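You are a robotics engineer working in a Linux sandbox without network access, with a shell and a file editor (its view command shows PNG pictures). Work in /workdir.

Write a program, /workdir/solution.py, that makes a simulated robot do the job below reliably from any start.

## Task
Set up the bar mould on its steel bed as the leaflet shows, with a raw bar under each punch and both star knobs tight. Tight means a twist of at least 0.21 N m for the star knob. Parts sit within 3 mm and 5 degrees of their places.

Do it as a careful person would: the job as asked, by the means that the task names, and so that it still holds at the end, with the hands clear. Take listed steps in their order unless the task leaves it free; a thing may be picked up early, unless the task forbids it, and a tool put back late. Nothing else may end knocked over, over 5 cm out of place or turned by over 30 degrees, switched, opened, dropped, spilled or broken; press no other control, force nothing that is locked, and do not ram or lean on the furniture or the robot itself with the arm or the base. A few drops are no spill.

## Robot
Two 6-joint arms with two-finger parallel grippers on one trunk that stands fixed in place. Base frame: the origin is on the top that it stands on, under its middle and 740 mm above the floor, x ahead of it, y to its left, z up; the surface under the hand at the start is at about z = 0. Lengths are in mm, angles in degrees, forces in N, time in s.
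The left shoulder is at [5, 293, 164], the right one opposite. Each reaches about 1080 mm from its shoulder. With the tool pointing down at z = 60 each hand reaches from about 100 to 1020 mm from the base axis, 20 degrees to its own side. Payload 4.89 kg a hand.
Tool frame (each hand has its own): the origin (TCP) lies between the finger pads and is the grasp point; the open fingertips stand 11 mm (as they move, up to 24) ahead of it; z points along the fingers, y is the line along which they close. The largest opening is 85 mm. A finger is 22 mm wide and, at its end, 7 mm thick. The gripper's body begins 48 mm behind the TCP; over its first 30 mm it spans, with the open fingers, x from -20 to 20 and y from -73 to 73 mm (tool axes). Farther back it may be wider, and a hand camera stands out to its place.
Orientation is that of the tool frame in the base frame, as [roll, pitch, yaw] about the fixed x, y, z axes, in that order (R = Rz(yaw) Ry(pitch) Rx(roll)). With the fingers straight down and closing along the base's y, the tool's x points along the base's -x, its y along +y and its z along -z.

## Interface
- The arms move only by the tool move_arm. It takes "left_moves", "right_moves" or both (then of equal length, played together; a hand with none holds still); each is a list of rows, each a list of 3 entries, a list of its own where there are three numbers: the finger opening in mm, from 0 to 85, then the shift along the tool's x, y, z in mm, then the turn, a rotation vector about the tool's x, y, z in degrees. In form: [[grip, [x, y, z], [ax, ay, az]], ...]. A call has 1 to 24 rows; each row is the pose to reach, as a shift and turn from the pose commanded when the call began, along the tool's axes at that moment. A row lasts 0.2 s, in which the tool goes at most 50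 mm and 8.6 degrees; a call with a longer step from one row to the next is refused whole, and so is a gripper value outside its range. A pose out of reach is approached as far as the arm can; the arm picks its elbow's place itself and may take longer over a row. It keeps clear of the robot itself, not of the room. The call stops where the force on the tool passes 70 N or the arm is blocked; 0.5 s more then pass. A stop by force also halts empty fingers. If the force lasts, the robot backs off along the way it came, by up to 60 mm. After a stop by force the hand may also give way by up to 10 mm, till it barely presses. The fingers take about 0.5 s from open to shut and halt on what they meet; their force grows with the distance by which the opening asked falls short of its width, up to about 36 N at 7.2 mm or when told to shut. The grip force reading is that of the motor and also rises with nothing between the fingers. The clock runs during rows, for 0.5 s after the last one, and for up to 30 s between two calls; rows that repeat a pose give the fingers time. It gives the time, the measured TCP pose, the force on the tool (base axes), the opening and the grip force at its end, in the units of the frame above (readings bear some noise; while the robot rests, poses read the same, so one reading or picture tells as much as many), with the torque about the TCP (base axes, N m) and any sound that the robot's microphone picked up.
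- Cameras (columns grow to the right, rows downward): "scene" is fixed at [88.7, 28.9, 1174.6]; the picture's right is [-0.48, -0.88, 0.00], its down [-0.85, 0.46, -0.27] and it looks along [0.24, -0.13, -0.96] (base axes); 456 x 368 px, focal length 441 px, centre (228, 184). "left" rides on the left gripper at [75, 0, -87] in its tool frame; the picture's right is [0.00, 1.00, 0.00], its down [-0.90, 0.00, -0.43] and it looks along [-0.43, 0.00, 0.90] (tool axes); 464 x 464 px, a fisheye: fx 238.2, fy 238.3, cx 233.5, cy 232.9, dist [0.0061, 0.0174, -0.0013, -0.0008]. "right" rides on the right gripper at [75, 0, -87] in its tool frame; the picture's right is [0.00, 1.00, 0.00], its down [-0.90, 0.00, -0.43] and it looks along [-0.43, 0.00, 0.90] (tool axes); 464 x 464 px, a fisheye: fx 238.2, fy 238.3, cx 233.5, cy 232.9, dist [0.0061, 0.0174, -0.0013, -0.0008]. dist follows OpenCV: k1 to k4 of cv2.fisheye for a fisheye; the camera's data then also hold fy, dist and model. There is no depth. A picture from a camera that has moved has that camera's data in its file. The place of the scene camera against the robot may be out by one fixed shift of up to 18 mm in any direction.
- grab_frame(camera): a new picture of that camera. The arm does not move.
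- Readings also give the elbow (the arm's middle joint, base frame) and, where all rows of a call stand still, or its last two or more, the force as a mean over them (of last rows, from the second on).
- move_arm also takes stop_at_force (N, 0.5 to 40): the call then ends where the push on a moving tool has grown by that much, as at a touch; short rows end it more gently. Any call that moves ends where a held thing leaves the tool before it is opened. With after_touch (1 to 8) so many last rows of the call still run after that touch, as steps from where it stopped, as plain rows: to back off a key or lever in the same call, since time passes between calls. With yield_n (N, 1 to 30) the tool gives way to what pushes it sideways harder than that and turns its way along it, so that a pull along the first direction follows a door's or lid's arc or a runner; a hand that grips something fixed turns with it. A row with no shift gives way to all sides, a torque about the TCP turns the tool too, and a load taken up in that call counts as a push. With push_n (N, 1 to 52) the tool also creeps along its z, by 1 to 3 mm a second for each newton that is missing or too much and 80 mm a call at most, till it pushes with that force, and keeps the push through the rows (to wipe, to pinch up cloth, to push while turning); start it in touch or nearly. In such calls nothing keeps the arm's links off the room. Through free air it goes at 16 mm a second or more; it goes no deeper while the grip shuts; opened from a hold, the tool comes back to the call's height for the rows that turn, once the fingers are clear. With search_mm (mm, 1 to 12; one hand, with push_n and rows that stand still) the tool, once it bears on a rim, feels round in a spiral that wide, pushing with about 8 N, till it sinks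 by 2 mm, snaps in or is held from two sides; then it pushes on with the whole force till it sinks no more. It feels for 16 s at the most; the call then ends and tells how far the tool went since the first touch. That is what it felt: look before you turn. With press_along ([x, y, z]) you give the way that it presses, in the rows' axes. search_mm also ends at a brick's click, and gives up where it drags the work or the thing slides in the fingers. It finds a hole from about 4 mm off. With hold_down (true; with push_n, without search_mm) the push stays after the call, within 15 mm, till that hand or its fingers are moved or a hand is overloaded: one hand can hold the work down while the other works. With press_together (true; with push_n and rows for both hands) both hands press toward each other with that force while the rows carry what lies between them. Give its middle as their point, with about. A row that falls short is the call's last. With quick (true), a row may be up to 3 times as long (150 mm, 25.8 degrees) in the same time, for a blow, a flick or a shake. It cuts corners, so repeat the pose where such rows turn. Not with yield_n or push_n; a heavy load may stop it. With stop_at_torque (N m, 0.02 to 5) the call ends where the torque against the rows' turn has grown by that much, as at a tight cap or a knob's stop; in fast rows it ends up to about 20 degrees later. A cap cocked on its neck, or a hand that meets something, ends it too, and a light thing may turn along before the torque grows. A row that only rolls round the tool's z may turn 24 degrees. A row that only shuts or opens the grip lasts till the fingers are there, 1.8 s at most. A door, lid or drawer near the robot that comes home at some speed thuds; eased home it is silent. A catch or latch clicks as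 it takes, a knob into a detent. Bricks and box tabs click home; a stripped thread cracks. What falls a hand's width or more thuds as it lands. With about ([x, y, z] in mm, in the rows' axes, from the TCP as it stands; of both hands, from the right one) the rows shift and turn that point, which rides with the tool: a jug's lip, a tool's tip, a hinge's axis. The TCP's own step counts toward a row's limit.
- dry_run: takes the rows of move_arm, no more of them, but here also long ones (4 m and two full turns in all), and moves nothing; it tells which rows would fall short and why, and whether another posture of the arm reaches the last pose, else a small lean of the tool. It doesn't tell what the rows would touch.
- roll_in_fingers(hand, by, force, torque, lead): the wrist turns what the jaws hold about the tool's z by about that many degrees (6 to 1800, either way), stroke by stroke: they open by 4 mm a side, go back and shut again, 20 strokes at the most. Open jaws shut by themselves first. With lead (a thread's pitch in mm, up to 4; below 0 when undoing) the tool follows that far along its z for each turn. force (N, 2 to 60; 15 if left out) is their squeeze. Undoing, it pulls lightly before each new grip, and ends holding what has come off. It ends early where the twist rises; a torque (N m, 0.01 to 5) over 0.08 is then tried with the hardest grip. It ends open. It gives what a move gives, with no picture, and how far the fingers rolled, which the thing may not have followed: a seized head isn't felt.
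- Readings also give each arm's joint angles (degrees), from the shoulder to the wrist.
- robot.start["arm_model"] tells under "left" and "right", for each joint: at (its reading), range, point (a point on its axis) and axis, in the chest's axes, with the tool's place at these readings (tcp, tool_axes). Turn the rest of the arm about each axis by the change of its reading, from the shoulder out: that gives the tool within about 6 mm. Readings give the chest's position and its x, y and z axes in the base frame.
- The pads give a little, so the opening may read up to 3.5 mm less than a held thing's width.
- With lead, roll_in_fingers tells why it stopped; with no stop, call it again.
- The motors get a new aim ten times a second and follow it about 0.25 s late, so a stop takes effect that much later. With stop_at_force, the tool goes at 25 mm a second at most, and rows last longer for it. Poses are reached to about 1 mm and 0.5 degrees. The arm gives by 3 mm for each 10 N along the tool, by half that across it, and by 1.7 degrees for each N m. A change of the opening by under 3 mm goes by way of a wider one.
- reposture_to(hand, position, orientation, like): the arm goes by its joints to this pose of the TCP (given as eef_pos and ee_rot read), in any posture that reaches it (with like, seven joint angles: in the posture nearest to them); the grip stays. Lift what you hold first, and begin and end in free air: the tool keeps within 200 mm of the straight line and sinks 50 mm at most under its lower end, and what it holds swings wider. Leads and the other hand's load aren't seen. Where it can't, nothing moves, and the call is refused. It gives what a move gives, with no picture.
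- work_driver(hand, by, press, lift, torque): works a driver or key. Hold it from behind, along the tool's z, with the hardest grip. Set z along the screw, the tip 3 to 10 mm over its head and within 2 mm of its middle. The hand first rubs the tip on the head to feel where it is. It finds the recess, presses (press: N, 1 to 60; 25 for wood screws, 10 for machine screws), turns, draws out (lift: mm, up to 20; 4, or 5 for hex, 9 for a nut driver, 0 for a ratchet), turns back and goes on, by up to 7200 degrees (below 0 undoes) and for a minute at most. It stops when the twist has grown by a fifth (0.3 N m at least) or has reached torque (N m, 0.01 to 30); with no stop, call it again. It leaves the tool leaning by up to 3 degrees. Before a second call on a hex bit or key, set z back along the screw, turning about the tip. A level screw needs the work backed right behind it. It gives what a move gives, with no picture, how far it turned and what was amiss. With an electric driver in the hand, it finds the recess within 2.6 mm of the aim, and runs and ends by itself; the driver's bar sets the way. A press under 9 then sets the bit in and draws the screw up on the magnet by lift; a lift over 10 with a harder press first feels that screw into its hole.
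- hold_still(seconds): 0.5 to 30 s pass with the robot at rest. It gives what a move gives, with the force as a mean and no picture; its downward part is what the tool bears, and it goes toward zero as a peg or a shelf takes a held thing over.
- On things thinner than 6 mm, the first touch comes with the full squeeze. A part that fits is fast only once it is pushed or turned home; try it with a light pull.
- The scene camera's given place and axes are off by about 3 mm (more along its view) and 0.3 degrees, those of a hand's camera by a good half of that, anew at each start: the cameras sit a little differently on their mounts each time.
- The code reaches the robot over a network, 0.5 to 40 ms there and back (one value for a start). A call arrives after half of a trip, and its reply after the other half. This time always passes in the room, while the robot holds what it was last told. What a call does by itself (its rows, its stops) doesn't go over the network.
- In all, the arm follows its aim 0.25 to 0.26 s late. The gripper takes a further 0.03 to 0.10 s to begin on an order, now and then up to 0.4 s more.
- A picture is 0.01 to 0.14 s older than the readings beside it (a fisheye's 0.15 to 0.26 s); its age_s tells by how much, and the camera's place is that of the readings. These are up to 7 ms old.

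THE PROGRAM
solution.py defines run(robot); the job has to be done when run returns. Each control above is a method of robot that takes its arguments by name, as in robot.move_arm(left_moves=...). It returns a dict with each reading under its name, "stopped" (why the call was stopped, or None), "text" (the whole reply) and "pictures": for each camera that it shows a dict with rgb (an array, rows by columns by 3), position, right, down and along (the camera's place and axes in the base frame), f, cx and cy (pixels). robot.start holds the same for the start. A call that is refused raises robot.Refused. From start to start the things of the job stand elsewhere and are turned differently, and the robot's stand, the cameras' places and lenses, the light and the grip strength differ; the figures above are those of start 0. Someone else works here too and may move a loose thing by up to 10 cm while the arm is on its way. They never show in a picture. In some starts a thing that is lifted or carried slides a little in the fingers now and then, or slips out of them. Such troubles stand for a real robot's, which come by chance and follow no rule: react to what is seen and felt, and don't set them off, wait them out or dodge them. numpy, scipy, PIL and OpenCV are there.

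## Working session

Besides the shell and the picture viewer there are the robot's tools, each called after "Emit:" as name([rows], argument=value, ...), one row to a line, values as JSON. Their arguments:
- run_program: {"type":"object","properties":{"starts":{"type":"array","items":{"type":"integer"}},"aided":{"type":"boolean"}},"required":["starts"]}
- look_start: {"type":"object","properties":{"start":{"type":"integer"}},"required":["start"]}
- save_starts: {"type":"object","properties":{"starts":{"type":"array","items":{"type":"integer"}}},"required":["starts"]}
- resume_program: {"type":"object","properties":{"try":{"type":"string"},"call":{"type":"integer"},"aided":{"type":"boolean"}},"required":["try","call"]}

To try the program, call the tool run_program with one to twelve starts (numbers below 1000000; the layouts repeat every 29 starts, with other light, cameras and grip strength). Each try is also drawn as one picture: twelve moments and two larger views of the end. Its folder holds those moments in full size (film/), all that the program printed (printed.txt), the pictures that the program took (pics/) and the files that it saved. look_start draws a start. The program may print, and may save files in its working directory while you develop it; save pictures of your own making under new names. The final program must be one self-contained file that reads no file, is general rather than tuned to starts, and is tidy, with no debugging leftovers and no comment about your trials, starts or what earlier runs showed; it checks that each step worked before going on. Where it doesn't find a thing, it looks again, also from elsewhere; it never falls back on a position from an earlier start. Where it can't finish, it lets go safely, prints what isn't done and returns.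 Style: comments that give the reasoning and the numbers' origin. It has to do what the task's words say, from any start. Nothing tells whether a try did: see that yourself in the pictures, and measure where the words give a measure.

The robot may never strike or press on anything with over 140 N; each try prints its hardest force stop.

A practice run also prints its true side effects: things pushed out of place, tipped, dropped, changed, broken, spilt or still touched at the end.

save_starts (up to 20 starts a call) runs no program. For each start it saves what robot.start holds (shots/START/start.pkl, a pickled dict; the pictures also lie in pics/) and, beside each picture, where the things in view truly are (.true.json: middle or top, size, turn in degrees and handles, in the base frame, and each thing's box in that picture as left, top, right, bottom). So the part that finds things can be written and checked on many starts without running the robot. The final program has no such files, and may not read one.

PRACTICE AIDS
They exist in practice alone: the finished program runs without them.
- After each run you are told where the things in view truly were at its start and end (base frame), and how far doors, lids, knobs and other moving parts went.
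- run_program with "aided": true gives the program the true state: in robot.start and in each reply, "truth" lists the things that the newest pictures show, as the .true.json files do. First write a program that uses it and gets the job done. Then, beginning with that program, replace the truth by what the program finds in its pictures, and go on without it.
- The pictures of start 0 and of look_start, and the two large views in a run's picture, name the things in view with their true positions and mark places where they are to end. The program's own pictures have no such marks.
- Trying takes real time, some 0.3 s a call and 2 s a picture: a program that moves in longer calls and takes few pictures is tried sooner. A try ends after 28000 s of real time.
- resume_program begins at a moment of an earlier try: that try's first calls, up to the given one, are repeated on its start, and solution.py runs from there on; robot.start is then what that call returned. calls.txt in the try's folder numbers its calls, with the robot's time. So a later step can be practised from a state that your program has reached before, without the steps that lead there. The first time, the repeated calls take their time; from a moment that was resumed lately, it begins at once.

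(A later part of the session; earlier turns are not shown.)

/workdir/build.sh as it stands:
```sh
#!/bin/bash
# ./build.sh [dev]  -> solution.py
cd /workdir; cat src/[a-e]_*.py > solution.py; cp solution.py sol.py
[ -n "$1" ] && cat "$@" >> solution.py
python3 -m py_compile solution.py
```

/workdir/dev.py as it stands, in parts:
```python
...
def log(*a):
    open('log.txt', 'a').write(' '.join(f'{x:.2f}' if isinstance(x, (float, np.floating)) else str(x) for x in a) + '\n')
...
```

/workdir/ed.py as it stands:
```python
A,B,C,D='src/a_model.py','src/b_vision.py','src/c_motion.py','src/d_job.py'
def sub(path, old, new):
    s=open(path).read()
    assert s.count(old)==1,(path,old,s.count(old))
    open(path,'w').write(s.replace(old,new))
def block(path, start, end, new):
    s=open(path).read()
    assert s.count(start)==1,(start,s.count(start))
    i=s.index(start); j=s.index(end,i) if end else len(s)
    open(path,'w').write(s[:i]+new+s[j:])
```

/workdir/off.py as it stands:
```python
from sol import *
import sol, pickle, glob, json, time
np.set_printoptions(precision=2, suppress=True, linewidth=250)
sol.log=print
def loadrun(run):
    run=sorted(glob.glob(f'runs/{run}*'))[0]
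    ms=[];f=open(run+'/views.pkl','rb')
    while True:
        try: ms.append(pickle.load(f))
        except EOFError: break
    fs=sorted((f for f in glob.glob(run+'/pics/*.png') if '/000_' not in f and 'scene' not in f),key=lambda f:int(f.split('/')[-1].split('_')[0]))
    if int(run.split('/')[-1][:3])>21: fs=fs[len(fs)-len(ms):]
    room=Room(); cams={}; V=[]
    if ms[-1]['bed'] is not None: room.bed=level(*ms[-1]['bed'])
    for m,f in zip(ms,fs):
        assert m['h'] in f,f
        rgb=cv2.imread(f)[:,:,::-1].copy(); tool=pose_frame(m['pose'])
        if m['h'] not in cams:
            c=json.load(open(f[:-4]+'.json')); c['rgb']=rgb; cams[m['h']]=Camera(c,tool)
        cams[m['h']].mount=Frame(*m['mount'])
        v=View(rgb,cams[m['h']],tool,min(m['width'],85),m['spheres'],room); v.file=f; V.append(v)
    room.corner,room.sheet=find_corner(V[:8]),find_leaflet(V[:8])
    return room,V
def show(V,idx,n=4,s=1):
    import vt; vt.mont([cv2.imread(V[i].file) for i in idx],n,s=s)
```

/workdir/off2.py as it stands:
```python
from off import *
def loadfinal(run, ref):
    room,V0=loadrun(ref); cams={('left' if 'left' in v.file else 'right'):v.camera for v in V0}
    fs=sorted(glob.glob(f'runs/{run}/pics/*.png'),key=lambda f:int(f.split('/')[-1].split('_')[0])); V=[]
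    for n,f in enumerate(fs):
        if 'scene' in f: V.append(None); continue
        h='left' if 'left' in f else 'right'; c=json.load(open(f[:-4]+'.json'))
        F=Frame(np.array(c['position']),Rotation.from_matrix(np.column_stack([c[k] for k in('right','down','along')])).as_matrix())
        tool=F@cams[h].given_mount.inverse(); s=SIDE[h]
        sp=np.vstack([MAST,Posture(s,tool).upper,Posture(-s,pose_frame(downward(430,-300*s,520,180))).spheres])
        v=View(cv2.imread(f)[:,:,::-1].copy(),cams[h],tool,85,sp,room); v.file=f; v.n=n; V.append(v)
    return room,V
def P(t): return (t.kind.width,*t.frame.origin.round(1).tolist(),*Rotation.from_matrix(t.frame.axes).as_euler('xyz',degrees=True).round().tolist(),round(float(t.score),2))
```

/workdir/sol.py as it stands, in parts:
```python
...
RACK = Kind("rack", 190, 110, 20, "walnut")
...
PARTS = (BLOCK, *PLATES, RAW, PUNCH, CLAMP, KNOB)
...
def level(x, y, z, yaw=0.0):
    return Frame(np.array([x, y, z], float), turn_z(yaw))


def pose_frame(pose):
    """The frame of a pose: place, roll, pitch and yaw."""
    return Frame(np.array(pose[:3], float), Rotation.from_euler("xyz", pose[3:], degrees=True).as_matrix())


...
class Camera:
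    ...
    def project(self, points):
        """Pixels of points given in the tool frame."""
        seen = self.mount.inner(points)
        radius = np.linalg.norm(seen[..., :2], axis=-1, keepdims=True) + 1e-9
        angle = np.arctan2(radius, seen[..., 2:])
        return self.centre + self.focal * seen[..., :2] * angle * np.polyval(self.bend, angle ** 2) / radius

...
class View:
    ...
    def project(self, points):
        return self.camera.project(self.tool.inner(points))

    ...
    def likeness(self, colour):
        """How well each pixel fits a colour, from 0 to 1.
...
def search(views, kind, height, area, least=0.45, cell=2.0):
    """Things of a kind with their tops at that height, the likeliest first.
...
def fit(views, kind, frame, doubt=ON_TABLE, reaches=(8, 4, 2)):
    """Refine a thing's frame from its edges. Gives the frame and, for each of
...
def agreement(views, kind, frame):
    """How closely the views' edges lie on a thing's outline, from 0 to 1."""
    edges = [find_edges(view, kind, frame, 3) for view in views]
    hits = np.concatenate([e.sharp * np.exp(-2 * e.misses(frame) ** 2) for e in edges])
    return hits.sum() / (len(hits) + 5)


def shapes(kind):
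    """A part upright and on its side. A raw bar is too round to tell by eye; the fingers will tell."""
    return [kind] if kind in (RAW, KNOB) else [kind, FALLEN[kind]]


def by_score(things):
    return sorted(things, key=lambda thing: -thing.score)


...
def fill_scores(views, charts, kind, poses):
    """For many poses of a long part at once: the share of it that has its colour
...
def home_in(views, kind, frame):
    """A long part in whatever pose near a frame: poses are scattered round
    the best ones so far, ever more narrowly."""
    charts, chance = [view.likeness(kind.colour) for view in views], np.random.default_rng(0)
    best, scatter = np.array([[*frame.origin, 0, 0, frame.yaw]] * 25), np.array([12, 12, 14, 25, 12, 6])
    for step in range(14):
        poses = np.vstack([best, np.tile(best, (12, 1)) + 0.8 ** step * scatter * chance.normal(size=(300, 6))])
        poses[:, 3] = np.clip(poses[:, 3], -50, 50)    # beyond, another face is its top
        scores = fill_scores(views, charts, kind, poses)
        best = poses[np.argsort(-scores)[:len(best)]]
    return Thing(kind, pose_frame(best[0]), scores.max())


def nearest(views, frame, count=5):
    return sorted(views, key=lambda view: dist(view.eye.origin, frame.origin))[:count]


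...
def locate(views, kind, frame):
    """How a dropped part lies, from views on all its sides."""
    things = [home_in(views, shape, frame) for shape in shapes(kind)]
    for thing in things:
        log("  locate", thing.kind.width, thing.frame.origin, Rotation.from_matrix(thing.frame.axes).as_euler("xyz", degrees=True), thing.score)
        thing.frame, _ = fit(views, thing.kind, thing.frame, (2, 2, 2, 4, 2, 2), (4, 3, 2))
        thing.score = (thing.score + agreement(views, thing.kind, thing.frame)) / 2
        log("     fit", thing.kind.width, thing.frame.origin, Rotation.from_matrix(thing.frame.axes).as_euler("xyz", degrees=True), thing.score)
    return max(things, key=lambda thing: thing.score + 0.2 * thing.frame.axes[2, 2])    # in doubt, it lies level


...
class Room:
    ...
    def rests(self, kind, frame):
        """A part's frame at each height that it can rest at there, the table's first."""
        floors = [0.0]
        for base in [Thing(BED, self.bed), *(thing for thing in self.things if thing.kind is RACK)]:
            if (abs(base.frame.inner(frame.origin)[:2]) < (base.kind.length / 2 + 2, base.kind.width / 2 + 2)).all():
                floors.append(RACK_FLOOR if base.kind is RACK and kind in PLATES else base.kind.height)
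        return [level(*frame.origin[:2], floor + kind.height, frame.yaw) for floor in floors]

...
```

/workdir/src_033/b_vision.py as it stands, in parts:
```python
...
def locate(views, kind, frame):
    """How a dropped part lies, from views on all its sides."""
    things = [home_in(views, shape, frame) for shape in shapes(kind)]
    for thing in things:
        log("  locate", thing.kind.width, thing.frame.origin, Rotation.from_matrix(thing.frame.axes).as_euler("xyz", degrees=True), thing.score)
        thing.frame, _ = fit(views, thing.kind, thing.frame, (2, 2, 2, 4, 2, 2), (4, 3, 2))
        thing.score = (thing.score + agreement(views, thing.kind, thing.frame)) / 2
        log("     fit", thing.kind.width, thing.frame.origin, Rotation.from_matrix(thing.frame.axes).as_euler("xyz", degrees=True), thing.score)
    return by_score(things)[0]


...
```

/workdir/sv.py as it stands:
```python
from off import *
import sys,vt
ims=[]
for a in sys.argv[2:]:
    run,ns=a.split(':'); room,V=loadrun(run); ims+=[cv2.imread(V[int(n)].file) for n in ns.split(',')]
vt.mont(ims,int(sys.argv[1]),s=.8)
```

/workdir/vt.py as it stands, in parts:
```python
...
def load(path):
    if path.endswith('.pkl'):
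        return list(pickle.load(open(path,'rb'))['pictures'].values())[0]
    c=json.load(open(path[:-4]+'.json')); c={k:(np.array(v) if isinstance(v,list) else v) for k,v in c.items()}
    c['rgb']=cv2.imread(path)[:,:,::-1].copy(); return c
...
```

View /workdir/v/seq.png

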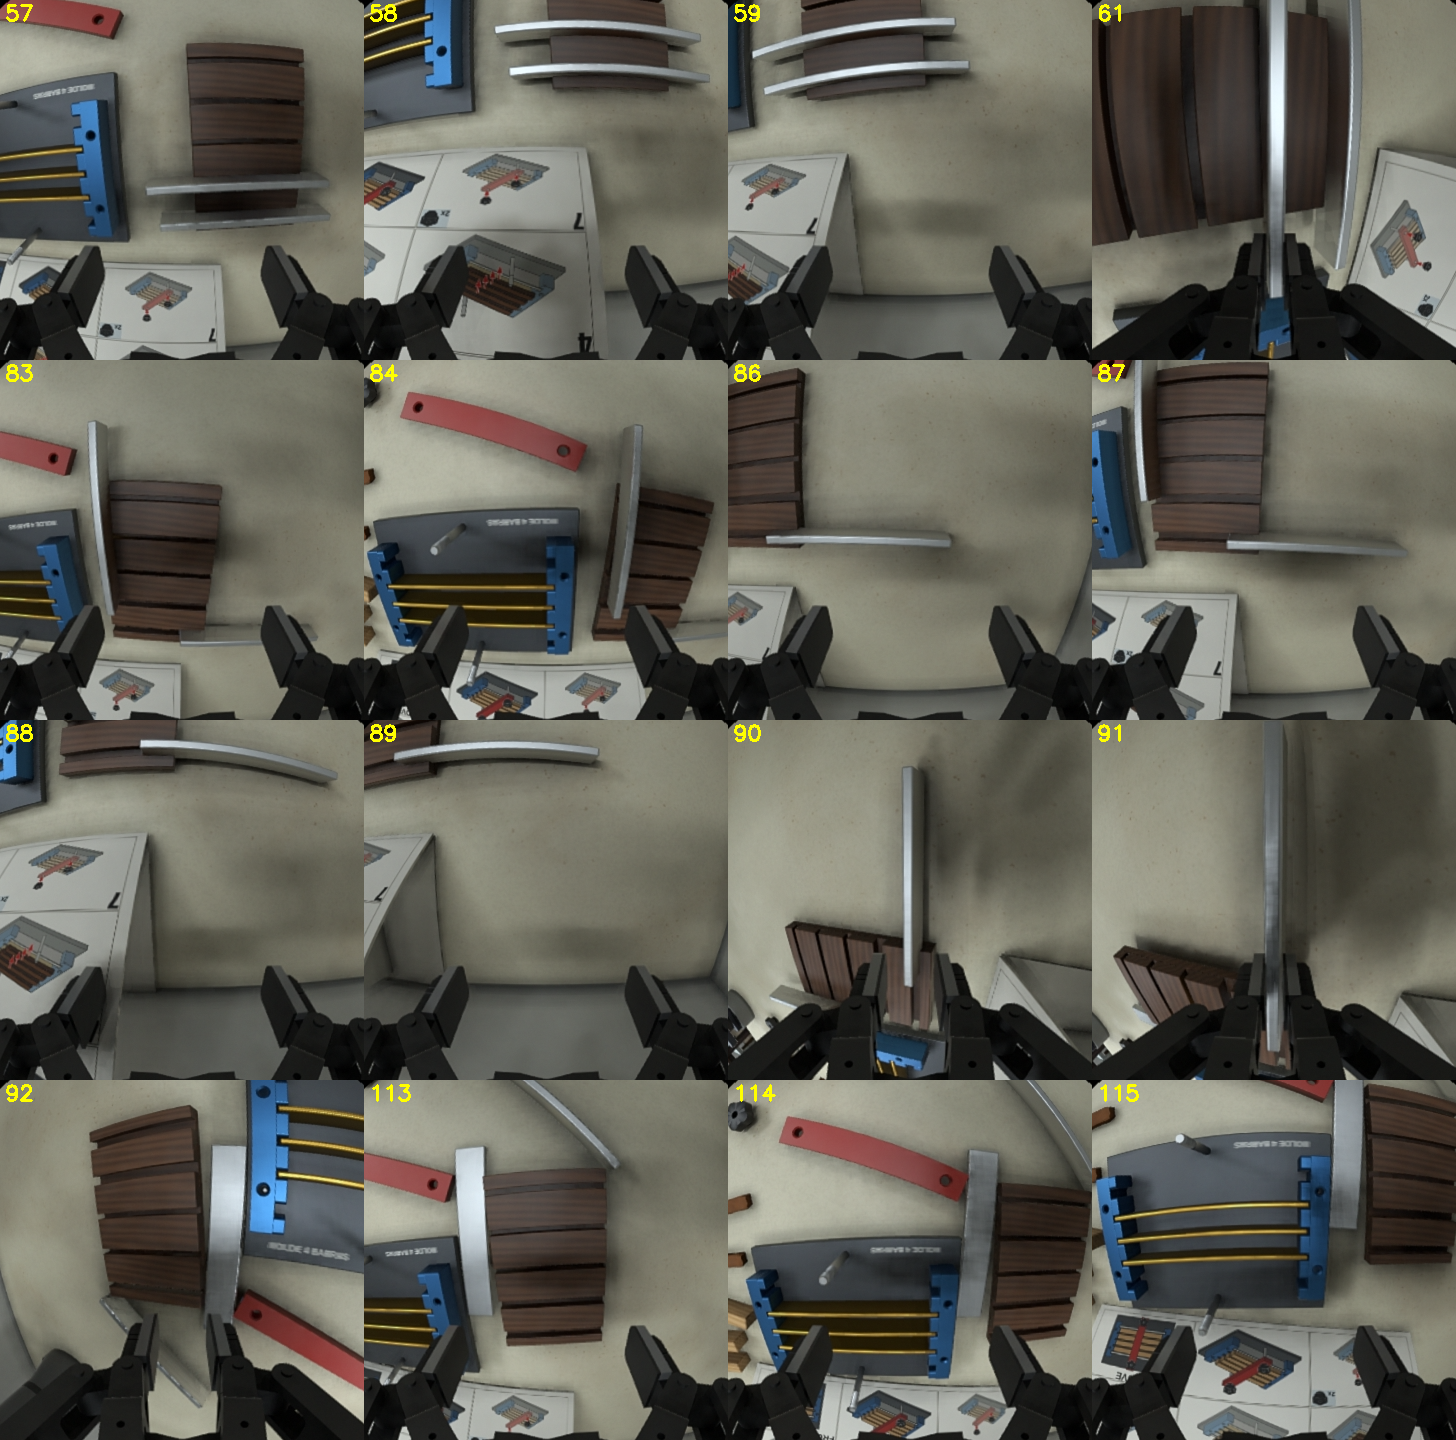

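```bash
cd /workdir && nproc; grep -l "  locate" runs/0{29,30,31,32,33,34,35,36,37,38,40}*/log.txt | wc -l; grep -h -B1 -A5 "stray" runs/037_start65/log.txt | cut -c1-260 | head -20; cat > ev.py <<'E'
import re,glob,pickle
ev=[]
for f in sorted(glob.glob('runs/0[34]*/log.txt')):
    L=open(f).read().split('\n'); n=-1; 
    for i,l in enumerate(L):
        if 'stray [' in l: ns=n
        m=re.findall(r'<(\d+)>',l)
        if m:
            if 'stock' in l: sw=[int(x) for x in m]
            n=int(m[-1])
        if 'locate' in l and 'stray [' in L[i-1]:
            fits=[]
            for k in L[i:i+4]:
                if k.startswith('     fit'): fits.append([float(x) for x in re.findall(r'-?\d+\.?\d*(?:e[-+]\d+)?',k)])
                elif 'locate' not in k: break
            nxt=next((k for k in L[i:] if 'SETBACK' in k or 'shows' in k),'')
            ev.append(dict(run=f.split('/')[1],sweep=sw,close=list(range(ns+1,n+1)),fits=fits,next=re.sub(r'<\d+>','',nxt)))
pickle.dump(ev,open('ev.pkl','wb')); print(len(ev))
import collections; print(collections.Counter(e['fits'][0][0] for e in ev))
E
python3 ev.py
```

```text
2
34
stock star knob [(184, 98, 22, 21, 0.78), (122, 95, 22, 2, 0.76), (61, -333, 22, 1, 0.36)]
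  stray [([400.0, 84.0, 48.0], 88, 17, 0.56), ([398.0, 78.0, 60.0], 92, 17, 0.55), ([402.0, 86.0, 36.0], 88, 17, 0.5), ([396.0, 78.0, 72.0], 90, 17, 0.43), ([400.0, 81.0, 55.0], 92, 17, 0.76), ([401.0, 81.0, 53.0], 92, 17, 0.76), ([400.0, 74.0, 55.0], 92, 17, 
<90><91><92><93>  locate 17 [397.64  74.81  51.45] [-43.61 -16.64  92.05] 0.77
     fit 17 [400.65  77.9   50.35] [-15.62 -14.87  92.78] 0.55
  FOUND 17 [401.  78.  50.] True
SEAT raw bar 622.90 490 56
<94>  grip left [45.   -0.   16.92] [394.2  116.94  77.65 195.62  14.87 272.78] 25 632.50
--
stock star knob [(183, 98, 22, 22, 0.77), (122, 95, 22, 2, 0.75)]
  stray [([424.0, 100.0, 60.0], 88, 17, 0.59), ([424.0, 98.0, 48.0], 84, 17, 0.56), ([420.0, 104.0, 72.0], 88, 17, 0.48), ([426.0, 110.0, 36.0], 84, 17, 0.36), ([422.0, 125.0, 65.0], 73, 17, 0.67), ([427.0, 132.0, 54.0], 74, 17, 0.69), ([427.0, 131.0, 55.0], 7
<117><118><119><120>  locate 17 [420.25  96.74  56.26] [-42.71  -0.84  86.17] 0.74
     fit 17 [422.06  96.77  56.06] [-24.79   0.62  86.83] 0.64
  FOUND 17 [422.  97.  56.] True
SEAT raw bar 789.00 607 77
<121>  grip left [60.   -0.   16.92] [418.3  157.24  70.77 204.79  -0.62 266.83] 35 797.40
89
Counter({4.0: 20, 18.0: 20, 24.0: 19, 8.0: 17, 17.0: 8, 28.0: 5})
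```

```bash
cd /workdir && cat > t18.py <<'E'
from off2 import *
import sys
sol.log=lambda *a:None
ev=pickle.load(open('ev.pkl','rb')); K={k.width:k for k in PARTS}; last=None; out=[]
for j,e in enumerate(ev):
    if (j<45)!=(sys.argv[1]=='0'): continue
    if e['run']!=last: room,V=loadrun(e['run']+'/') if False else loadrun(e['run']); last=e['run']
    kind=K[e['fits'][0][0]]; best=max(e['fits'],key=lambda f:f[-1]); frame=pose_frame(best[1:7])
    sw=[V[i] for i in e['sweep']]
    room.things=search(sw,RACK,RACK.height,room.area,least=0.3)[:1]
    views=nearest(sw+[V[i] for i in e['close']],frame,6); charts=[v.likeness(kind.colour) for v in views]
    def sc(shape,fr):
        pose=np.r_[fr.origin,Rotation.from_matrix(fr.axes).as_euler('xyz',degrees=True)]
        return fill_scores(views,charts,shape,pose[None])[0],agreement(views,shape,fr),pose
    R=[]
    for shape,f in zip(shapes(kind),e['fits']):
        R.append(('free',shape.width,*sc(shape,pose_frame(f[1:7]))))
        mid=pose_frame(f[1:7])@level(0,0,-shape.height/2)
        for r in room.rests(shape,mid):
            R.append(('rest',shape.width,*sc(shape,fit(views,shape,r)[0])))
        fr=pose_frame([*mid.origin,0,f[5],f[6]])@level(0,0,shape.height/2)
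        R.append(('flat',shape.width,*sc(shape,fit(views,shape,fr,(2,4,4,0.01,2,2),(6,4,2))[0])))
    s=f"{j} {e['run'][:3]}_{e['run'][9:]}"
    for t in ('free','flat','rest'):
        b=max((r for r in R if r[0]==t),key=lambda r:r[2]+r[3]); s+=f" | {t} {b[1]} {b[2]:.2f} {b[3]:.2f} z{b[4][2]:.0f}"+(f" r{b[4][3]:.0f}" if t=='free' else '')+(f" p{b[4][4]:.0f}" if t!='rest' else '')
    print(s,'|',e['next'][8:36].strip(),flush=True)
    v=views[0]; c=v.project(frame.origin).astype(int); im=np.pad(cv2.imread(v.file),((130,130),(130,130),(0,0)))[c[1]+10:c[1]+250,c[0]+10:c[0]+250].copy()
    cv2.putText(im,str(j),(3,16),0,0.6,(0,255,255),2); cv2.circle(im,(120,120),2,(0,255,0),-1); cv2.imwrite(f'v/e{j}.png',im)
E
(python3 t18.py 0 > /tmp/a0 2>&1 & python3 t18.py 1 > /tmp/a1 2>&1; wait); cat /tmp/a0 /tmp/a1
```

```text
Shell command timed out.
Tool interaction exceeded 880.0 seconds.
```

```bash

```

```text
(no output)
```

```bash
cd /workdir && pkill -f t18.py; free -m; cat /tmp/a0 /tmp/a1
```

```text
               total        used        free      shared  buff/cache   available
Mem:            3984         286        3783          13          77        3698
Swap:              0           0           0
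0 031_14 | free 30 0.89 0.48 z24 r4 p-0 | flat 30 0.90 0.48 z23 p-0 | rest 30 0.89 0.48 z24 | the end block was not seen i
1 031_14 | free 30 0.89 0.47 z23 r6 p-0 | flat 30 0.90 0.45 z23 p-0 | rest 30 0.89 0.42 z24 | 0.97
2 031_14 | free 24 0.88 0.63 z38 r-12 p-6 | flat 24 0.89 0.47 z37 p-7 | rest 24 0.84 0.40 z30 | 0.97
3 031_16 | free 30 0.94 0.71 z21 r7 p-2 | flat 30 0.95 0.64 z20 p-2 | rest 30 0.94 0.57 z20 | the fingers missed the brass
4 031_16 | free 30 0.93 0.73 z15 r-11 p-7 | flat 30 0.94 0.65 z14 p-7 | rest 30 0.94 0.58 z14 | the fingers missed the brass
5 031_16 | free 30 0.95 0.67 z15 r-10 p-7 | flat 30 0.95 0.67 z14 p-7 | rest 30 0.95 0.60 z14 | the fingers missed the brass
6 031_16 | free 30 0.92 0.66 z16 r-10 p-7 | flat 30 0.93 0.64 z15 p-7 | rest 30 0.93 0.56 z14 | the fingers missed the brass
7 031_17 | free 17 0.86 0.47 z19 r3 p-6 | flat 17 0.86 0.47 z19 p-6 | rest 17 0.77 0.27 z12 | 0.84
8 031_17 | free 17 0.85 0.49 z21 r21 p-7 | flat 17 0.84 0.43 z20 p-7 | rest 17 0.85 0.28 z17 | the fingers missed the raw b
9 031_17 | free 17 0.88 0.43 z20 r-10 p-6 | flat 17 0.87 0.52 z19 p-7 | rest 17 0.79 0.32 z12 | 0.72
10 031_17 | free 17 0.86 0.50 z11 r18 p-0 | flat 17 0.88 0.39 z10 p-0 | rest 17 0.85 0.31 z11 | 0.81
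11 031_22 | free 4 0.90 0.44 z66 r-1 p10 | flat 4 0.91 0.49 z65 p10 | rest 4 0.11 0.07 z30 | 0.98
12 031_22 | free 30 0.85 0.54 z8 r8 p-0 | flat 30 0.84 0.55 z8 p-0 | rest 30 0.84 0.55 z8 | 0.98
13 031_22 | free 30 0.83 0.72 z21 r-11 p7 | flat 30 0.82 0.49 z20 p8 | rest 30 0.81 0.46 z19 | the side wall slid in the fi
14 032_1 | free 32 0.88 0.71 z17 r-5 p-0 | flat 32 0.91 0.59 z17 p0 | rest 32 0.91 0.55 z18 | 0.82
15 032_1 | free 32 0.83 0.46 z61 r5 p-1 | flat 32 0.87 0.37 z62 p-0 | rest 18 0.55 0.16 z46 | 0.82
16 032_1 | free 18 0.89 0.49 z75 r-0 p-0 | flat 18 0.89 0.50 z75 p0 | rest 18 0.18 0.10 z46 | 0.90
17 032_1 | free 32 0.94 0.73 z18 r-3 p0 | flat 32 0.94 0.67 z18 p0 | rest 32 0.94 0.66 z18 | 0.91
18 032_16 | free 30 0.79 0.51 z48 r-4 p0 | flat 30 0.80 0.50 z48 p-0 | rest 4 0.43 0.19 z30 | 0.98
19 032_16 | free 30 0.76 0.41 z47 r-7 p0 | flat 30 0.76 0.47 z49 p-1 | rest 4 0.51 0.24 z44 | 0.98
20 032_16 | free 4 0.93 0.52 z49 r-0 p-0 | flat 4 0.93 0.52 z49 p-0 | rest 4 0.93 0.47 z48 | 0.98
21 032_25 | free 24 0.93 0.54 z45 r5 p-0 | flat 24 0.93 0.49 z45 p-0 | rest 24 0.93 0.45 z44 | 0.97
22 032_25 | free 4 0.90 0.53 z62 r-0 p9 | flat 4 0.90 0.53 z62 p9 | rest 4 0.53 0.25 z50 | the brass divider slipped ou
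23 032_25 | free 30 0.95 0.63 z3 r5 p0 | flat 30 0.95 0.56 z3 p0 | rest 30 0.95 0.55 z4 | 0.98
24 032_25 | free 4 0.75 0.45 z60 r-2 p-10 | flat 4 0.78 0.45 z61 p-9 | rest 4 0.73 0.30 z47 | the brass divider slipped ou
25 032_25 | free 30 0.95 0.63 z3 r4 p0 | flat 30 0.95 0.59 z3 p0 | rest 30 0.95 0.58 z3 | 0.98
26 032_25 | free 8 0.66 0.61 z43 r-29 p-9 | flat 8 0.65 0.52 z42 p-9 | rest 8 0.39 0.36 z30 | 0.98
27 032_27 | free 24 0.90 0.58 z44 r-0 p-0 | flat 24 0.90 0.58 z44 p-0 | rest 24 0.90 0.57 z44 | 0.97
28 032_27 | free 24 0.89 0.43 z28 r4 p2 | flat 30 0.89 0.47 z22 p-0 | rest 30 0.88 0.44 z24 | 0.97
29 032_27 | free 4 0.90 0.54 z38 r-2 p0 | flat 4 0.91 0.49 z38 p0 | rest 4 0.91 0.46 z37 | 0.98
30 032_27 | free 30 0.86 0.55 z36 r6 p8 | flat 30 0.84 0.59 z36 p8 | rest 4 0.39 0.16 z30 | 0.98
31 032_27 | free 4 0.93 0.61 z49 r-0 p-0 | flat 4 0.93 0.59 z49 p-0 | rest 4 0.93 0.54 z49 | 0.98
32 032_3 | free 28 0.92 0.61 z14 r4 p0 | flat 28 0.92 0.61 z14 p0 | rest 28 0.92 0.60 z14 | 0.83
33 032_4 | free 24 0.90 0.51 z29 r2 p0 | flat 24 0.90 0.45 z30 p0 | rest 24 0.89 0.46 z30 | 0.97
34 032_4 | free 28 0.93 0.63 z45 r-13 p18 | flat 28 0.93 0.57 z44 p18 | rest 28 0.57 0.15 z14 | 0.83
45 033_26 | free 8 0.71 0.48 z30 r30 p0 | flat 8 0.66 0.32 z29 p0 | rest 8 0.67 0.22 z30 | the side wall slipped out of
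46 033_26 | free 8 0.71 0.49 z29 r31 p1 | flat 8 0.67 0.33 z28 p0 | rest 8 0.68 0.24 z30 | 0.96
47 033_31 | free 24 0.83 0.53 z26 r4 p-1 | flat 24 0.82 0.46 z24 p-2 | rest 24 0.79 0.37 z30 | the right arm was held up (s
48 033_31 | free 30 0.91 0.45 z23 r-5 p0 | flat 30 0.90 0.38 z23 p0 | rest 30 0.90 0.37 z24 | 0.97
49 033_39 | free 24 0.87 0.55 z28 r5 p1 | flat 24 0.86 0.41 z28 p1 | rest 24 0.84 0.38 z30 | 0.97
50 033_40 | free 32 0.94 0.65 z18 r1 p-0 | flat 32 0.94 0.66 z18 p-0 | rest 32 0.94 0.66 z18 | 0.98
51 033_41 | free 30 0.93 0.45 z38 r-6 p0 | flat 30 0.93 0.41 z38 p0 | rest 30 0.93 0.41 z38 | the end block slipped out of
52 033_41 | free 28 0.93 0.50 z14 r7 p-0 | flat 28 0.93 0.51 z14 p-0 | rest 28 0.93 0.50 z14 | the end block slipped out of
53 033_41 | free 24 0.93 0.58 z74 r3 p-33 | flat 24 0.93 0.49 z74 p-33 | rest 24 0.57 0.08 z44 | 0.97
54 033_41 | free 4 0.92 0.51 z38 r-2 p0 | flat 4 0.93 0.46 z38 p0 | rest 4 0.93 0.46 z38 | 0.78
55 033_41 | free 18 0.83 0.60 z31 r-3 p-0 | flat 18 0.85 0.55 z31 p0 | rest 18 0.85 0.56 z32 | 0.95
56 033_41 | free 18 0.94 0.58 z32 r0 p0 | flat 18 0.94 0.57 z32 p0 | rest 18 0.94 0.57 z32 | 0.98
57 033_42 | free 24 0.86 0.61 z28 r5 p0 | flat 24 0.85 0.30 z27 p0 | rest 24 0.84 0.29 z30 | the end block slipped out of
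58 033_42 | free 30 0.91 0.50 z37 r2 p-0 | flat 30 0.92 0.48 z37 p-0 | rest 30 0.92 0.33 z35 | 0.97
59 033_42 | free 18 0.94 0.64 z33 r-1 p-1 | flat 18 0.94 0.57 z33 p-1 | rest 18 0.94 0.54 z32 | 0.95
60 036_45 | free 18 0.92 0.60 z32 r-0 p-0 | flat 18 0.92 0.60 z32 p-0 | rest 18 0.92 0.59 z32 | 0.89
61 036_47 | free 24 0.87 0.70 z30 r4 p0 | flat 24 0.88 0.48 z29 p0 | rest 24 0.87 0.45 z30 | 0.97
62 036_48 | free 8 0.77 0.69 z37 r-26 p-0 | flat 8 0.67 0.54 z37 p-0 | rest 8 0.66 0.57 z36 | 0.98
63 036_48 | free 14 0.89 0.59 z19 r50 p-0 | flat 28 0.92 0.58 z14 p-0 | rest 28 0.92 0.58 z14 | the fingers missed the clamp
64 036_48 | free 28 0.92 0.59 z15 r8 p-0 | flat 28 0.93 0.55 z14 p-0 | rest 28 0.93 0.55 z14 | 0.84
65 036_49 | free 8 0.67 0.71 z44 r-21 p-0 | flat 8 0.51 0.58 z44 p-0 | rest 8 0.52 0.59 z44 | the fingers missed the side
66 036_49 | free 8 0.66 0.61 z43 r-23 p-0 | flat 8 0.52 0.49 z43 p-0 | rest 8 0.53 0.51 z44 | the fingers met something be
67 036_49 | free 30 0.49 0.39 z-11 r44 p0 | flat 8 0.50 0.18 z10 p9 | rest 30 0.56 0.35 z1 | no side wall was found withi
68 036_49 | free 30 0.51 0.39 z-10 r46 p0 | flat 30 0.45 0.23 z-10 p-1 | rest 30 0.57 0.33 z2 | no side wall was found withi
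69 036_49 | free 30 0.50 0.37 z-10 r44 p0 | flat 30 0.47 0.21 z-9 p0 | rest 30 0.56 0.35 z1 | no side wall was found withi
70 036_49 | free 30 0.49 0.40 z-11 r45 p0 | flat 8 0.59 0.20 z17 p1 | rest 30 0.56 0.37 z1 | no side wall was found withi
71 036_49 | free 30 0.49 0.41 z-10 r47 p0 | flat 8 0.52 0.21 z8 p7 | rest 30 0.56 0.37 z2 | no side wall was found withi
```

```bash
cd /workdir && python3 - <<'E'
import pickle
ev=pickle.load(open('ev.pkl','rb'))
import numpy as np
for j,e in enumerate(ev):
    b=max(e['fits'],key=lambda f:f[-1]+0.2*np.cos(np.radians(f[4]))*np.cos(np.radians(f[5])))
    if abs(b[4])>12: print(j,e['run'],np.round(b,1),e['close'],e['next'][:40])
E
```

```text
8 031_start17 [  17.   312.2 -132.7   21.2   20.6   -7.3   86.     0.7] [95, 96, 97, 98] SETBACK the fingers missed the raw bar
10 031_start17 [  17.   185.2 -132.4   10.8   17.5   -0.3  105.8    0.7] [146, 147, 148, 149]   shows 0.81
26 032_start25 [  8.  488.9 210.7  42.7 -28.8  -8.6  87.4   0.7] [152, 153, 154, 155]   shows 0.98
34 032_start4 [ 28.  301.8  47.5  44.6 -12.6  18.1 138.    0.8] [115, 116, 117, 118]   shows 0.83
38 032_start7 [ 32.  449.1  28.5  89.3  31.7  -1.1  95.9   0.5] [137, 138, 139, 140]   shows 0.98
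45 033_start26 [ 8.000e+00  4.288e+02 -7.540e+01  2.950e+01  3.040e+01  4.000e-01
 -2.000e-01  6.000e-01] [108, 109, 110, 111] SETBACK the side wall slipped out of the
46 033_start26 [ 8.000e+00  4.255e+02 -7.540e+01  2.940e+01  3.050e+01  6.000e-01
  4.000e-01  6.000e-01] [136, 137, 138, 139]   shows 0.96
62 036_start48 [ 8.000e+00  4.589e+02  2.338e+02  3.740e+01 -2.590e+01 -2.000e-01
  9.340e+01  8.000e-01] [51, 52, 53, 54]   shows 0.98
65 036_start49 [ 8.000e+00  3.604e+02 -8.680e+01  4.360e+01 -2.080e+01 -2.000e-01
  8.780e+01  7.000e-01] [58, 59, 60, 61] SETBACK the fingers missed the side wall
66 036_start49 [ 8.000e+00  3.607e+02 -8.800e+01  4.330e+01 -2.330e+01 -1.000e-01
  8.810e+01  6.000e-01] [81, 82, 83, 84] SETBACK the fingers met something beside
67 036_start49 [ 3.000e+01  4.227e+02 -6.716e+02 -1.060e+01  4.430e+01  1.000e-01
 -0.000e+00  5.000e-01] [103, 104, 105, 106] SETBACK no side wall was found within re
68 036_start49 [ 3.000e+01  4.392e+02 -6.710e+02 -1.030e+01  4.600e+01  2.000e-01
 -0.000e+00  5.000e-01] [124, 125, 126, 127] SETBACK no side wall was found within re
69 036_start49 [ 3.000e+01  4.382e+02 -6.717e+02 -1.030e+01  4.390e+01  1.000e-01
 -0.000e+00  5.000e-01] [145, 146, 147, 148] SETBACK no side wall was found within re
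70 036_start49 [ 3.000e+01  4.216e+02 -6.715e+02 -1.050e+01  4.540e+01  1.000e-01
 -0.000e+00  5.000e-01] [166, 167, 168, 169] SETBACK no side wall was found within re
71 036_start49 [ 3.000e+01  4.217e+02 -6.710e+02 -1.020e+01  4.710e+01  1.000e-01
 -0.000e+00  5.000e-01] [187, 188, 189, 190] SETBACK no side wall was found within re
74 037_start49 [ 8.000e+00  4.696e+02  1.273e+02  3.790e+01 -2.450e+01  1.000e-01
  8.920e+01  8.000e-01] [51, 52, 53, 54]   shows 0.98
75 037_start49 [ 8.000e+00  4.467e+02  1.314e+02  3.810e+01 -2.490e+01 -1.000e-01
  8.920e+01  8.000e-01] [71, 72, 73, 74]   shows 0.97
81 037_start65 [ 17.  400.6  77.9  50.4 -15.6 -14.9  92.8   0.6] [90, 91, 92, 93] SETBACK the raw bar was not seen in the 
82 037_start65 [ 17.  422.1  96.8  56.1 -24.8   0.6  86.8   0.6] [117, 118, 119, 120]   shows 0.89
83 038_start51 [  8.  464.  202.4  38.6 -17.2  -0.   86.3   0.7] [51, 52, 53, 54]   shows 0.98
```

```bash
cd /workdir && export OMP_NUM_THREADS=1 && timeout 300 python3 sv.py 4 032_start7:137,138,139,140 032_start4:115,116 033_start26:108 037_start49:51 031_start17:95 037_start65:90,117,118
```

```text
(no output)
```

View /workdir/v/m.png

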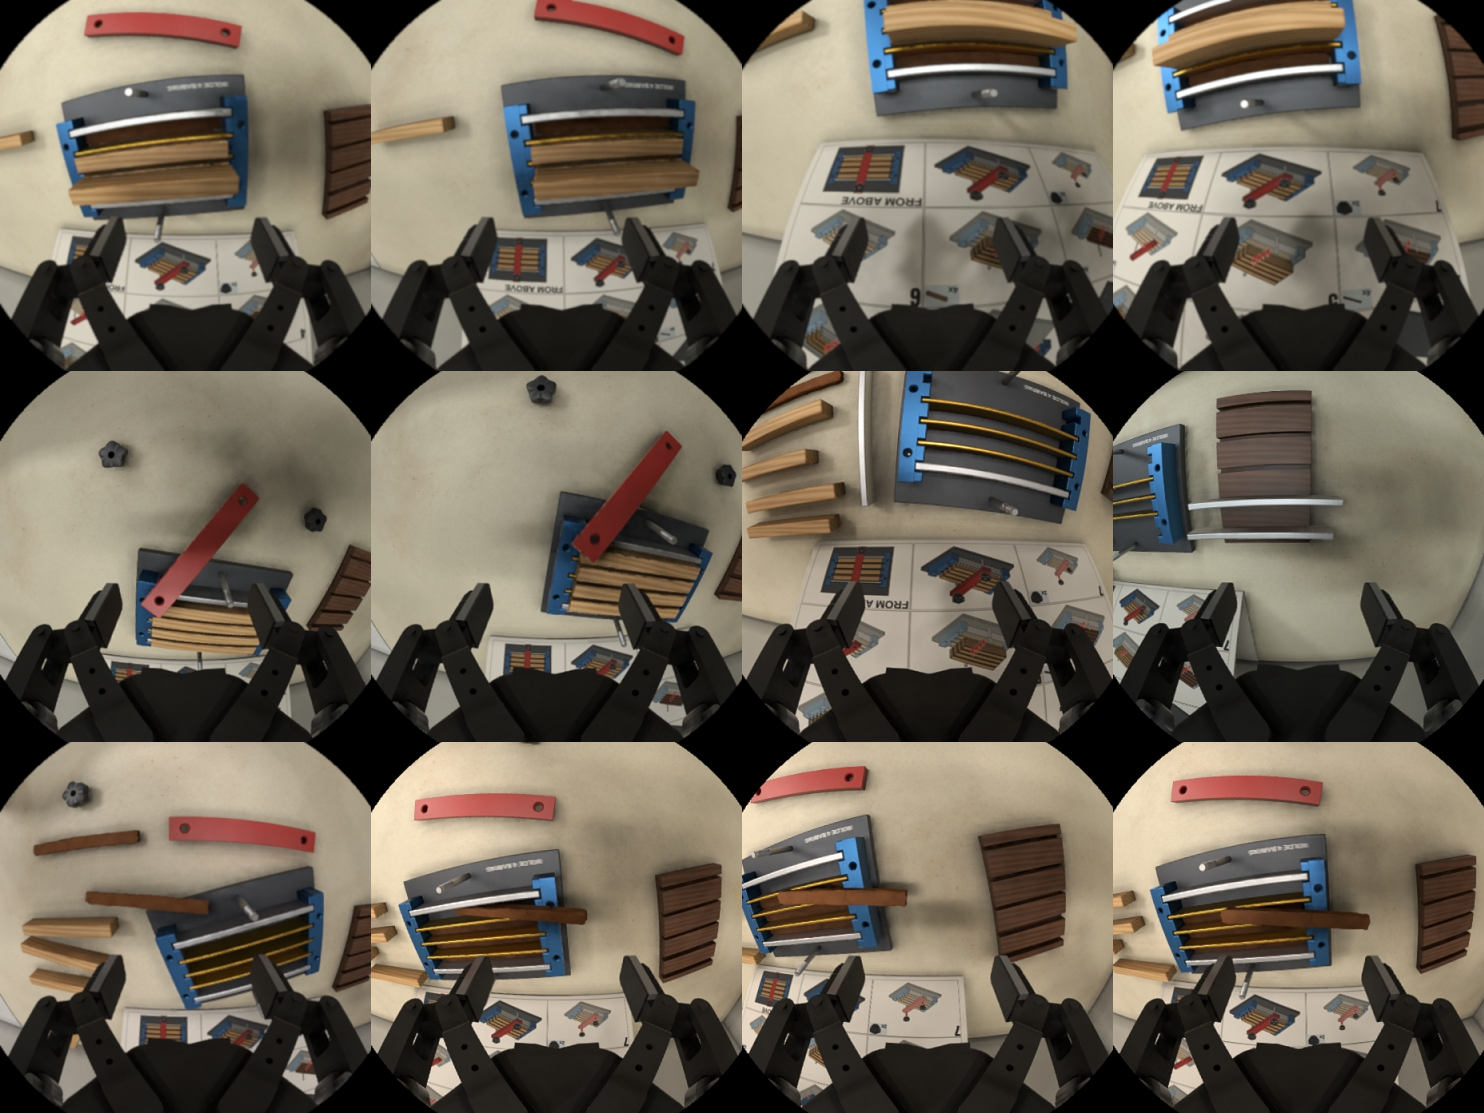

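```bash
cd /workdir && python3 - <<'E'
from ed import *
sub(B,'''    """A long part in whatever pose near a frame: poses are scattered round
    the best ones so far, ever more narrowly."""
''','''    """A long part at whatever height and slope near a frame: poses are scattered
    round the best ones so far, ever more narrowly.

    A roll about its length is left out. Views from above hardly show it, the pads
    square it up anyway, and a rolled grip would lever a plate that stands in a slot."""
''')
sub(B,'np.array([12, 12, 14, 25, 12, 6])','np.array([12, 12, 14, 0, 12, 6])')
sub(B,'''        poses[:, 3] = np.clip(poses[:, 3], -50, 50)    # beyond, another face is its top
''','')
sub(B,'(2, 2, 2, 4, 2, 2), (4, 3, 2))','(2, 2, 2, 0.001, 2, 2), (4, 3, 2))')
sub(B,'''    return max(things, key=lambda thing: thing.score + 0.2 * thing.frame.axes[2, 2])    # in doubt, it lies level
''','''    return by_score(things)[0]
''')
E
./build.sh dev.py
cat > t19.py <<'E'
from off2 import *
import sys,gc
sol.log=lambda *a:None
ev=pickle.load(open('ev.pkl','rb')); K={k.width:k for k in PARTS}; last=None
extra=[dict(run='039_start74',sweep=range(98,106),close=range(106,110),fits=[[28,241,-53,14,0,0,57,1]]),dict(run='039_start74',sweep=range(112,132),close=range(132,136),fits=[[28,231,-45,14,0,0,57,1]]),
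 dict(run='039_start77',sweep=range(48,56),close=range(56,60),fits=[[8,455,220,38,0,0,93,1]]),dict(run='039_start77',sweep=range(63,82),close=range(86,90),fits=[[8,507,310,35,0,3,86,1]])]
for j,e in list(enumerate(ev+extra))[::-1]:
    if e['run']!=last:
        room=V=views=None; gc.collect()
        room,V=loadfinal(e['run'],'040'+e['run'][3:]) if e['run'][:3]=='039' else loadrun(e['run']); last=e['run']
    kind=K[e['fits'][0][0]]; best=max(e['fits'],key=lambda f:f[-1]); frame=pose_frame(best[1:7])
    views=[copy(v) for v in nearest([V[i] for i in [*e['sweep'],*e['close']]],frame,6)]
    R=[]; sol.log=lambda *a:R.append(round(float(a[-1]),2))
    t=locate(views,kind,frame)
    print(j,e['run'][:3],e['run'][9:],'old',[round(x) for x in (best[0],*best[3:6])],'new',[round(x) for x in (P(t)[0],*P(t)[3:6])],round(dist(t.frame.origin[:2],frame.origin[:2])),R,'***'*(best[0]!=t.kind.width),flush=True)
E
OMP_NUM_THREADS=1 OPENBLAS_NUM_THREADS=1 timeout 550 python3 t19.py > /tmp/a0 2>&1; cat /tmp/a0
```

```text
92 039 77 old [8, 35, 0, 3] new [8, 34, 0, 3] 1 [0.71, 0.56, 0.47, 0.3] 
91 039 77 old [8, 38, 0, 0] new [8, 38, 0, 0] 10 [0.75, 0.66, 0.46, 0.29] 
90 039 74 old [28, 14, 0, 0] new [28, 14, 0, 0] 1 [0.94, 0.67, 0.73, 0.54] 
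89 039 74 old [28, 14, 0, 0] new [28, 14, 0, 0] 1 [0.94, 0.73, 0.67, 0.48] 
88 040 74 old [18, 32, 0, 0] new [18, 32, 0, 0] 0 [0.94, 0.8, 0.67, 0.48] 
87 038 80 old [32, 18, 1, 0] new [32, 18, 0, 0] 0 [0.8, 0.58, 0.93, 0.81] 
86 038 80 old [18, 32, 0, 0] new [18, 32, 0, 0] 0 [0.94, 0.82, 0.68, 0.47] 
85 038 65 old [24, 29, 3, 0] new [24, 29, 0, -1] 0 [0.89, 0.64, 0.76, 0.53] 
84 038 51 old [18, 32, 0, 0] new [18, 32, 0, 0] 0 [0.94, 0.79, 0.7, 0.47] 
83 038 51 old [8, 39, -17, 0] new [8, 38, 0, 0] 0 [0.6, 0.65, 0.4, 0.25] 
82 037 65 old [17, 56, -25, 1] new [17, 55, 0, 1] 2 [0.81, 0.56] 
81 037 65 old [17, 50, -16, -15] new [17, 45, 0, -16] 2 [0.71, 0.5] 
80 037 62 old [4, 39, 1, 0] new [4, 39, 0, 0] 0 [0.94, 0.7, 0.53, 0.41] 
79 037 59 old [24, 29, 4, 0] new [24, 30, 0, 0] 0 [0.91, 0.69, 0.77, 0.54] 
78 037 56 old [18, 39, -1, -5] new [18, 39, 0, -5] 0 [0.94, 0.77, 0.7, 0.46] 
77 037 51 old [24, 29, 5, 0] new [24, 30, 0, 0] 0 [0.89, 0.65, 0.76, 0.5] 
76 037 49 old [18, 31, 0, 0] new [18, 31, 0, 0] 0 [0.93, 0.76, 0.67, 0.44] 
75 037 49 old [8, 38, -25, 0] new [8, 38, 0, 0] 0 [0.71, 0.64, 0.45, 0.28] 
74 037 49 old [8, 38, -25, 0] new [8, 37, 0, 0] 0 [0.71, 0.64, 0.44, 0.29] 
73 036 54 old [30, 7, 7, 0] new [30, 7, 0, 0] 0 [0.65, 0.52, 0.81, 0.65] 
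72 036 53 old [18, 31, 0, 0] new [18, 32, 0, 0] 0 [0.94, 0.8, 0.7, 0.5] 
71 036 49 old [30, -10, 47, 0] new [30, 1, 0, 0] 13 [0.6, 0.47, 0.57, 0.48] 
70 036 49 old [30, -11, 45, 0] new [30, 0, 0, 0] 14 [0.6, 0.39, 0.57, 0.48] 
69 036 49 old [30, -10, 44, 0] new [30, 0, 0, 0] 53 [0.6, 0.38, 0.57, 0.48] 
68 036 49 old [30, -10, 46, 0] new [30, 0, 0, 0] 5 [0.6, 0.39, 0.57, 0.48] 
67 036 49 old [30, -11, 44, 0] new [30, 0, 0, 0] 6 [0.6, 0.44, 0.57, 0.48] 
66 036 49 old [8, 43, -23, 0] new [8, 43, 0, 0] 0 [0.62, 0.56, 0.5, 0.33] 
65 036 49 old [8, 44, -21, 0] new [8, 17, 0, -1] 12 [0.64, 0.53, 0.52, 0.43] 
64 036 48 old [28, 15, 8, 0] new [28, 14, 0, 0] 1 [0.94, 0.74, 0.66, 0.45] 
63 036 48 old [14, 19, 50, 0] new [28, 14, 0, 0] 10 [0.93, 0.76, 0.66, 0.48] ***
62 036 48 old [8, 37, -26, 0] new [8, 37, 0, 0] 0 [0.67, 0.61, 0.45, 0.29] 
61 036 47 old [24, 30, 4, 0] new [24, 29, 0, 0] 0 [0.89, 0.68, 0.76, 0.52] 
60 036 45 old [18, 32, 0, 0] new [18, 32, 0, 0] 0 [0.93, 0.76, 0.7, 0.54] 
59 033 42 old [18, 33, -1, -1] new [18, 32, 0, -1] 0 [0.94, 0.76, 0.7, 0.56] 
58 033 42 old [30, 37, 2, 0] new [30, 37, 0, 0] 0 [0.95, 0.61, 0.93, 0.7] 
57 033 42 old [24, 28, 5, 0] new [30, -19, 0, 7] 16 [0.88, 0.59, 0.79, 0.6] ***
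56 033 41 old [18, 32, 0, 0] new [18, 32, 0, 0] 0 [0.94, 0.76, 0.7, 0.54] 
55 033 41 old [18, 31, -3, 0] new [18, 32, 0, 0] 0 [0.88, 0.71, 0.63, 0.45] 
54 033 41 old [4, 38, -2, 0] new [4, 38, 0, 0] 0 [0.93, 0.7, 0.54, 0.35] 
53 033 41 old [24, 74, 3, -33] new [24, 74, 0, -33] 0 [0.93, 0.71, 0.85, 0.53] 
52 033 41 old [28, 14, 7, 0] new [28, 14, 0, 0] 1 [0.94, 0.72, 0.73, 0.49] 
51 033 41 old [30, 38, -6, 0] new [30, 38, 0, 0] 1 [0.91, 0.64, 0.94, 0.68] 
50 033 40 old [32, 18, 1, 0] new [32, 18, 0, 0] 0 [0.81, 0.56, 0.94, 0.8] 
49 033 39 old [24, 28, 5, 1] new [24, 28, 0, 1] 0 [0.88, 0.65, 0.77, 0.55] 
48 033 31 old [30, 23, -5, 0] new [30, 23, 0, 0] 1 [0.94, 0.66, 0.93, 0.66] 
47 033 31 old [24, 26, 4, -1] new [24, 24, 0, -1] 1 [0.88, 0.67, 0.83, 0.57] 
46 033 26 old [8, 29, 31, 1] new [8, 28, 0, 0] 0 [0.72, 0.52, 0.45, 0.27] 
45 033 26 old [8, 30, 30, 0] new [8, 29, 0, 0] 0 [0.7, 0.51, 0.45, 0.27] 
44 033 26 old [24, 45, 3, 0] new [24, 45, 0, 0] 0 [0.93, 0.72, 0.86, 0.6] 
43 033 16 old [4, 38, 0, 0] new [4, 38, 0, 0] 0 [0.95, 0.71, 0.56, 0.44] 
42 033 16 old [30, 47, -8, 0] new [30, 47, 0, 0] 0 [0.66, 0.51, 0.86, 0.64] 
41 033 16 old [4, 66, 0, -15] new [4, 66, 0, -15] 0 [0.94, 0.74, 0.54, 0.32] 
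40 032 7 old [18, 86, 0, -3] new [18, 95, 0, -6] 14 [0.67, 0.42, 0.6, 0.41] 
39 032 7 old [18, 82, -3, -5] new [18, 90, 0, 0] 8 [0.61, 0.45, 0.57, 0.36] 
38 032 7 old [32, 89, 32, -1] new [18, 90, 0, 0] 1 [0.82, 0.55, 0.6, 0.37] ***
37 032 7 old [18, 32, 0, 0] new [18, 32, 0, 0] 0 [0.94, 0.81, 0.67, 0.5] 
36 032 7 old [17, 10, 10, 0] new [17, 10, 0, 0] 1 [0.85, 0.64] 
35 032 7 old [17, 10, 11, 0] new [17, 9, 0, 0] 1 [0.87, 0.66] 
34 032 4 old [28, 45, -13, 18] new [28, 44, 0, 18] 1 [0.93, 0.75, 0.67, 0.47] 
33 032 4 old [24, 29, 2, 0] new [24, 30, 0, 0] 0 [0.91, 0.68, 0.78, 0.52] 
32 032 3 old [28, 14, 4, 0] new [28, 14, 0, 0] 0 [0.93, 0.77, 0.66, 0.51] 
31 032 27 old [4, 49, 0, 0] new [4, 49, 0, 0] 0 [0.94, 0.77, 0.58, 0.33] 
30 032 27 old [30, 36, 6, 8] new [30, 36, 0, 8] 1 [0.64, 0.45, 0.85, 0.72] 
29 032 27 old [4, 38, -2, 0] new [4, 38, 0, 0] 0 [0.92, 0.7, 0.54, 0.4] 
28 032 27 old [24, 28, 4, 2] new [24, 27, 0, 2] 1 [0.94, 0.69, 0.91, 0.69] 
27 032 27 old [24, 44, 0, 0] new [24, 44, 0, 0] 0 [0.9, 0.74, 0.81, 0.57] 
26 032 25 old [8, 43, -29, -9] new [8, 42, 0, -9] 0 [0.66, 0.59, 0.45, 0.3] 
25 032 25 old [30, 3, 4, 0] new [30, 3, 0, 0] 0 [0.66, 0.45, 0.95, 0.77] 
24 032 25 old [4, 60, -2, -10] new [4, 62, 0, -9] 0 [0.79, 0.62, 0.63, 0.42] 
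23 032 25 old [30, 3, 5, 0] new [30, 3, 0, 0] 0 [0.66, 0.45, 0.95, 0.76] 
22 032 25 old [4, 62, 0, 9] new [4, 62, 0, 9] 0 [0.9, 0.71, 0.53, 0.3] 
21 032 25 old [24, 45, 5, 0] new [24, 45, 0, 0] 0 [0.94, 0.71, 0.89, 0.61] 
20 032 16 old [4, 49, 0, 0] new [4, 49, 0, 0] 0 [0.93, 0.73, 0.57, 0.3] 
19 032 16 old [30, 47, -7, 0] new [30, 49, 0, -1] 1 [0.66, 0.48, 0.83, 0.65] 
18 032 16 old [30, 48, -4, 0] new [30, 48, 0, 0] 0 [0.61, 0.4, 0.82, 0.66] 
17 032 1 old [32, 18, -3, 0] new [32, 18, 0, 0] 0 [0.76, 0.51, 0.94, 0.81] 
16 032 1 old [18, 75, 0, 0] new [18, 75, 0, 0] 0 [0.9, 0.7, 0.64, 0.38] 
15 032 1 old [32, 61, 5, -1] new [32, 62, 0, 0] 1 [0.8, 0.56, 0.9, 0.63] 
14 032 1 old [32, 17, -5, 0] new [32, 17, 0, 0] 1 [0.79, 0.67, 0.91, 0.75] 
13 031 22 old [30, 21, -11, 7] new [30, 20, 0, 8] 1 [0.6, 0.46, 0.83, 0.66] 
12 031 22 old [30, 8, 8, 0] new [30, 8, 0, 0] 0 [0.62, 0.55, 0.85, 0.7] 
11 031 22 old [4, 66, -1, 10] new [4, 65, 0, 10] 0 [0.91, 0.7, 0.55, 0.34] 
10 031 17 old [17, 11, 18, 0] new [17, 10, 0, 0] 1 [0.89, 0.64] 
9 031 17 old [17, 20, -10, -6] new [17, 19, 0, -7] 0 [0.89, 0.7] 
8 031 17 old [17, 21, 21, -7] new [17, 20, 0, -7] 1 [0.88, 0.65] 
7 031 17 old [17, 19, 3, -6] new [17, 19, 0, -6] 0 [0.88, 0.67] 
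6 031 16 old [30, 16, -10, -7] new [30, 15, 0, -7] 1 [0.64, 0.5, 0.93, 0.78] 
5 031 16 old [30, 15, -10, -7] new [30, 14, 0, -7] 1 [0.66, 0.52, 0.95, 0.81] 
4 031 16 old [30, 15, -11, -7] new [30, 14, 0, -7] 1 [0.65, 0.48, 0.94, 0.8] 
3 031 16 old [30, 21, 7, -2] new [30, 20, 0, -2] 1 [0.66, 0.46, 0.95, 0.79] 
2 031 14 old [24, 38, -12, -6] new [24, 37, 0, -7] 1 [0.91, 0.69, 0.81, 0.64] 
1 031 14 old [30, 23, 6, 0] new [30, 23, 0, 0] 0 [0.94, 0.63, 0.92, 0.68] 
0 031 14 old [30, 24, 4, 0] new [30, 23, 0, 0] 0 [0.93, 0.64, 0.92, 0.7] 
```

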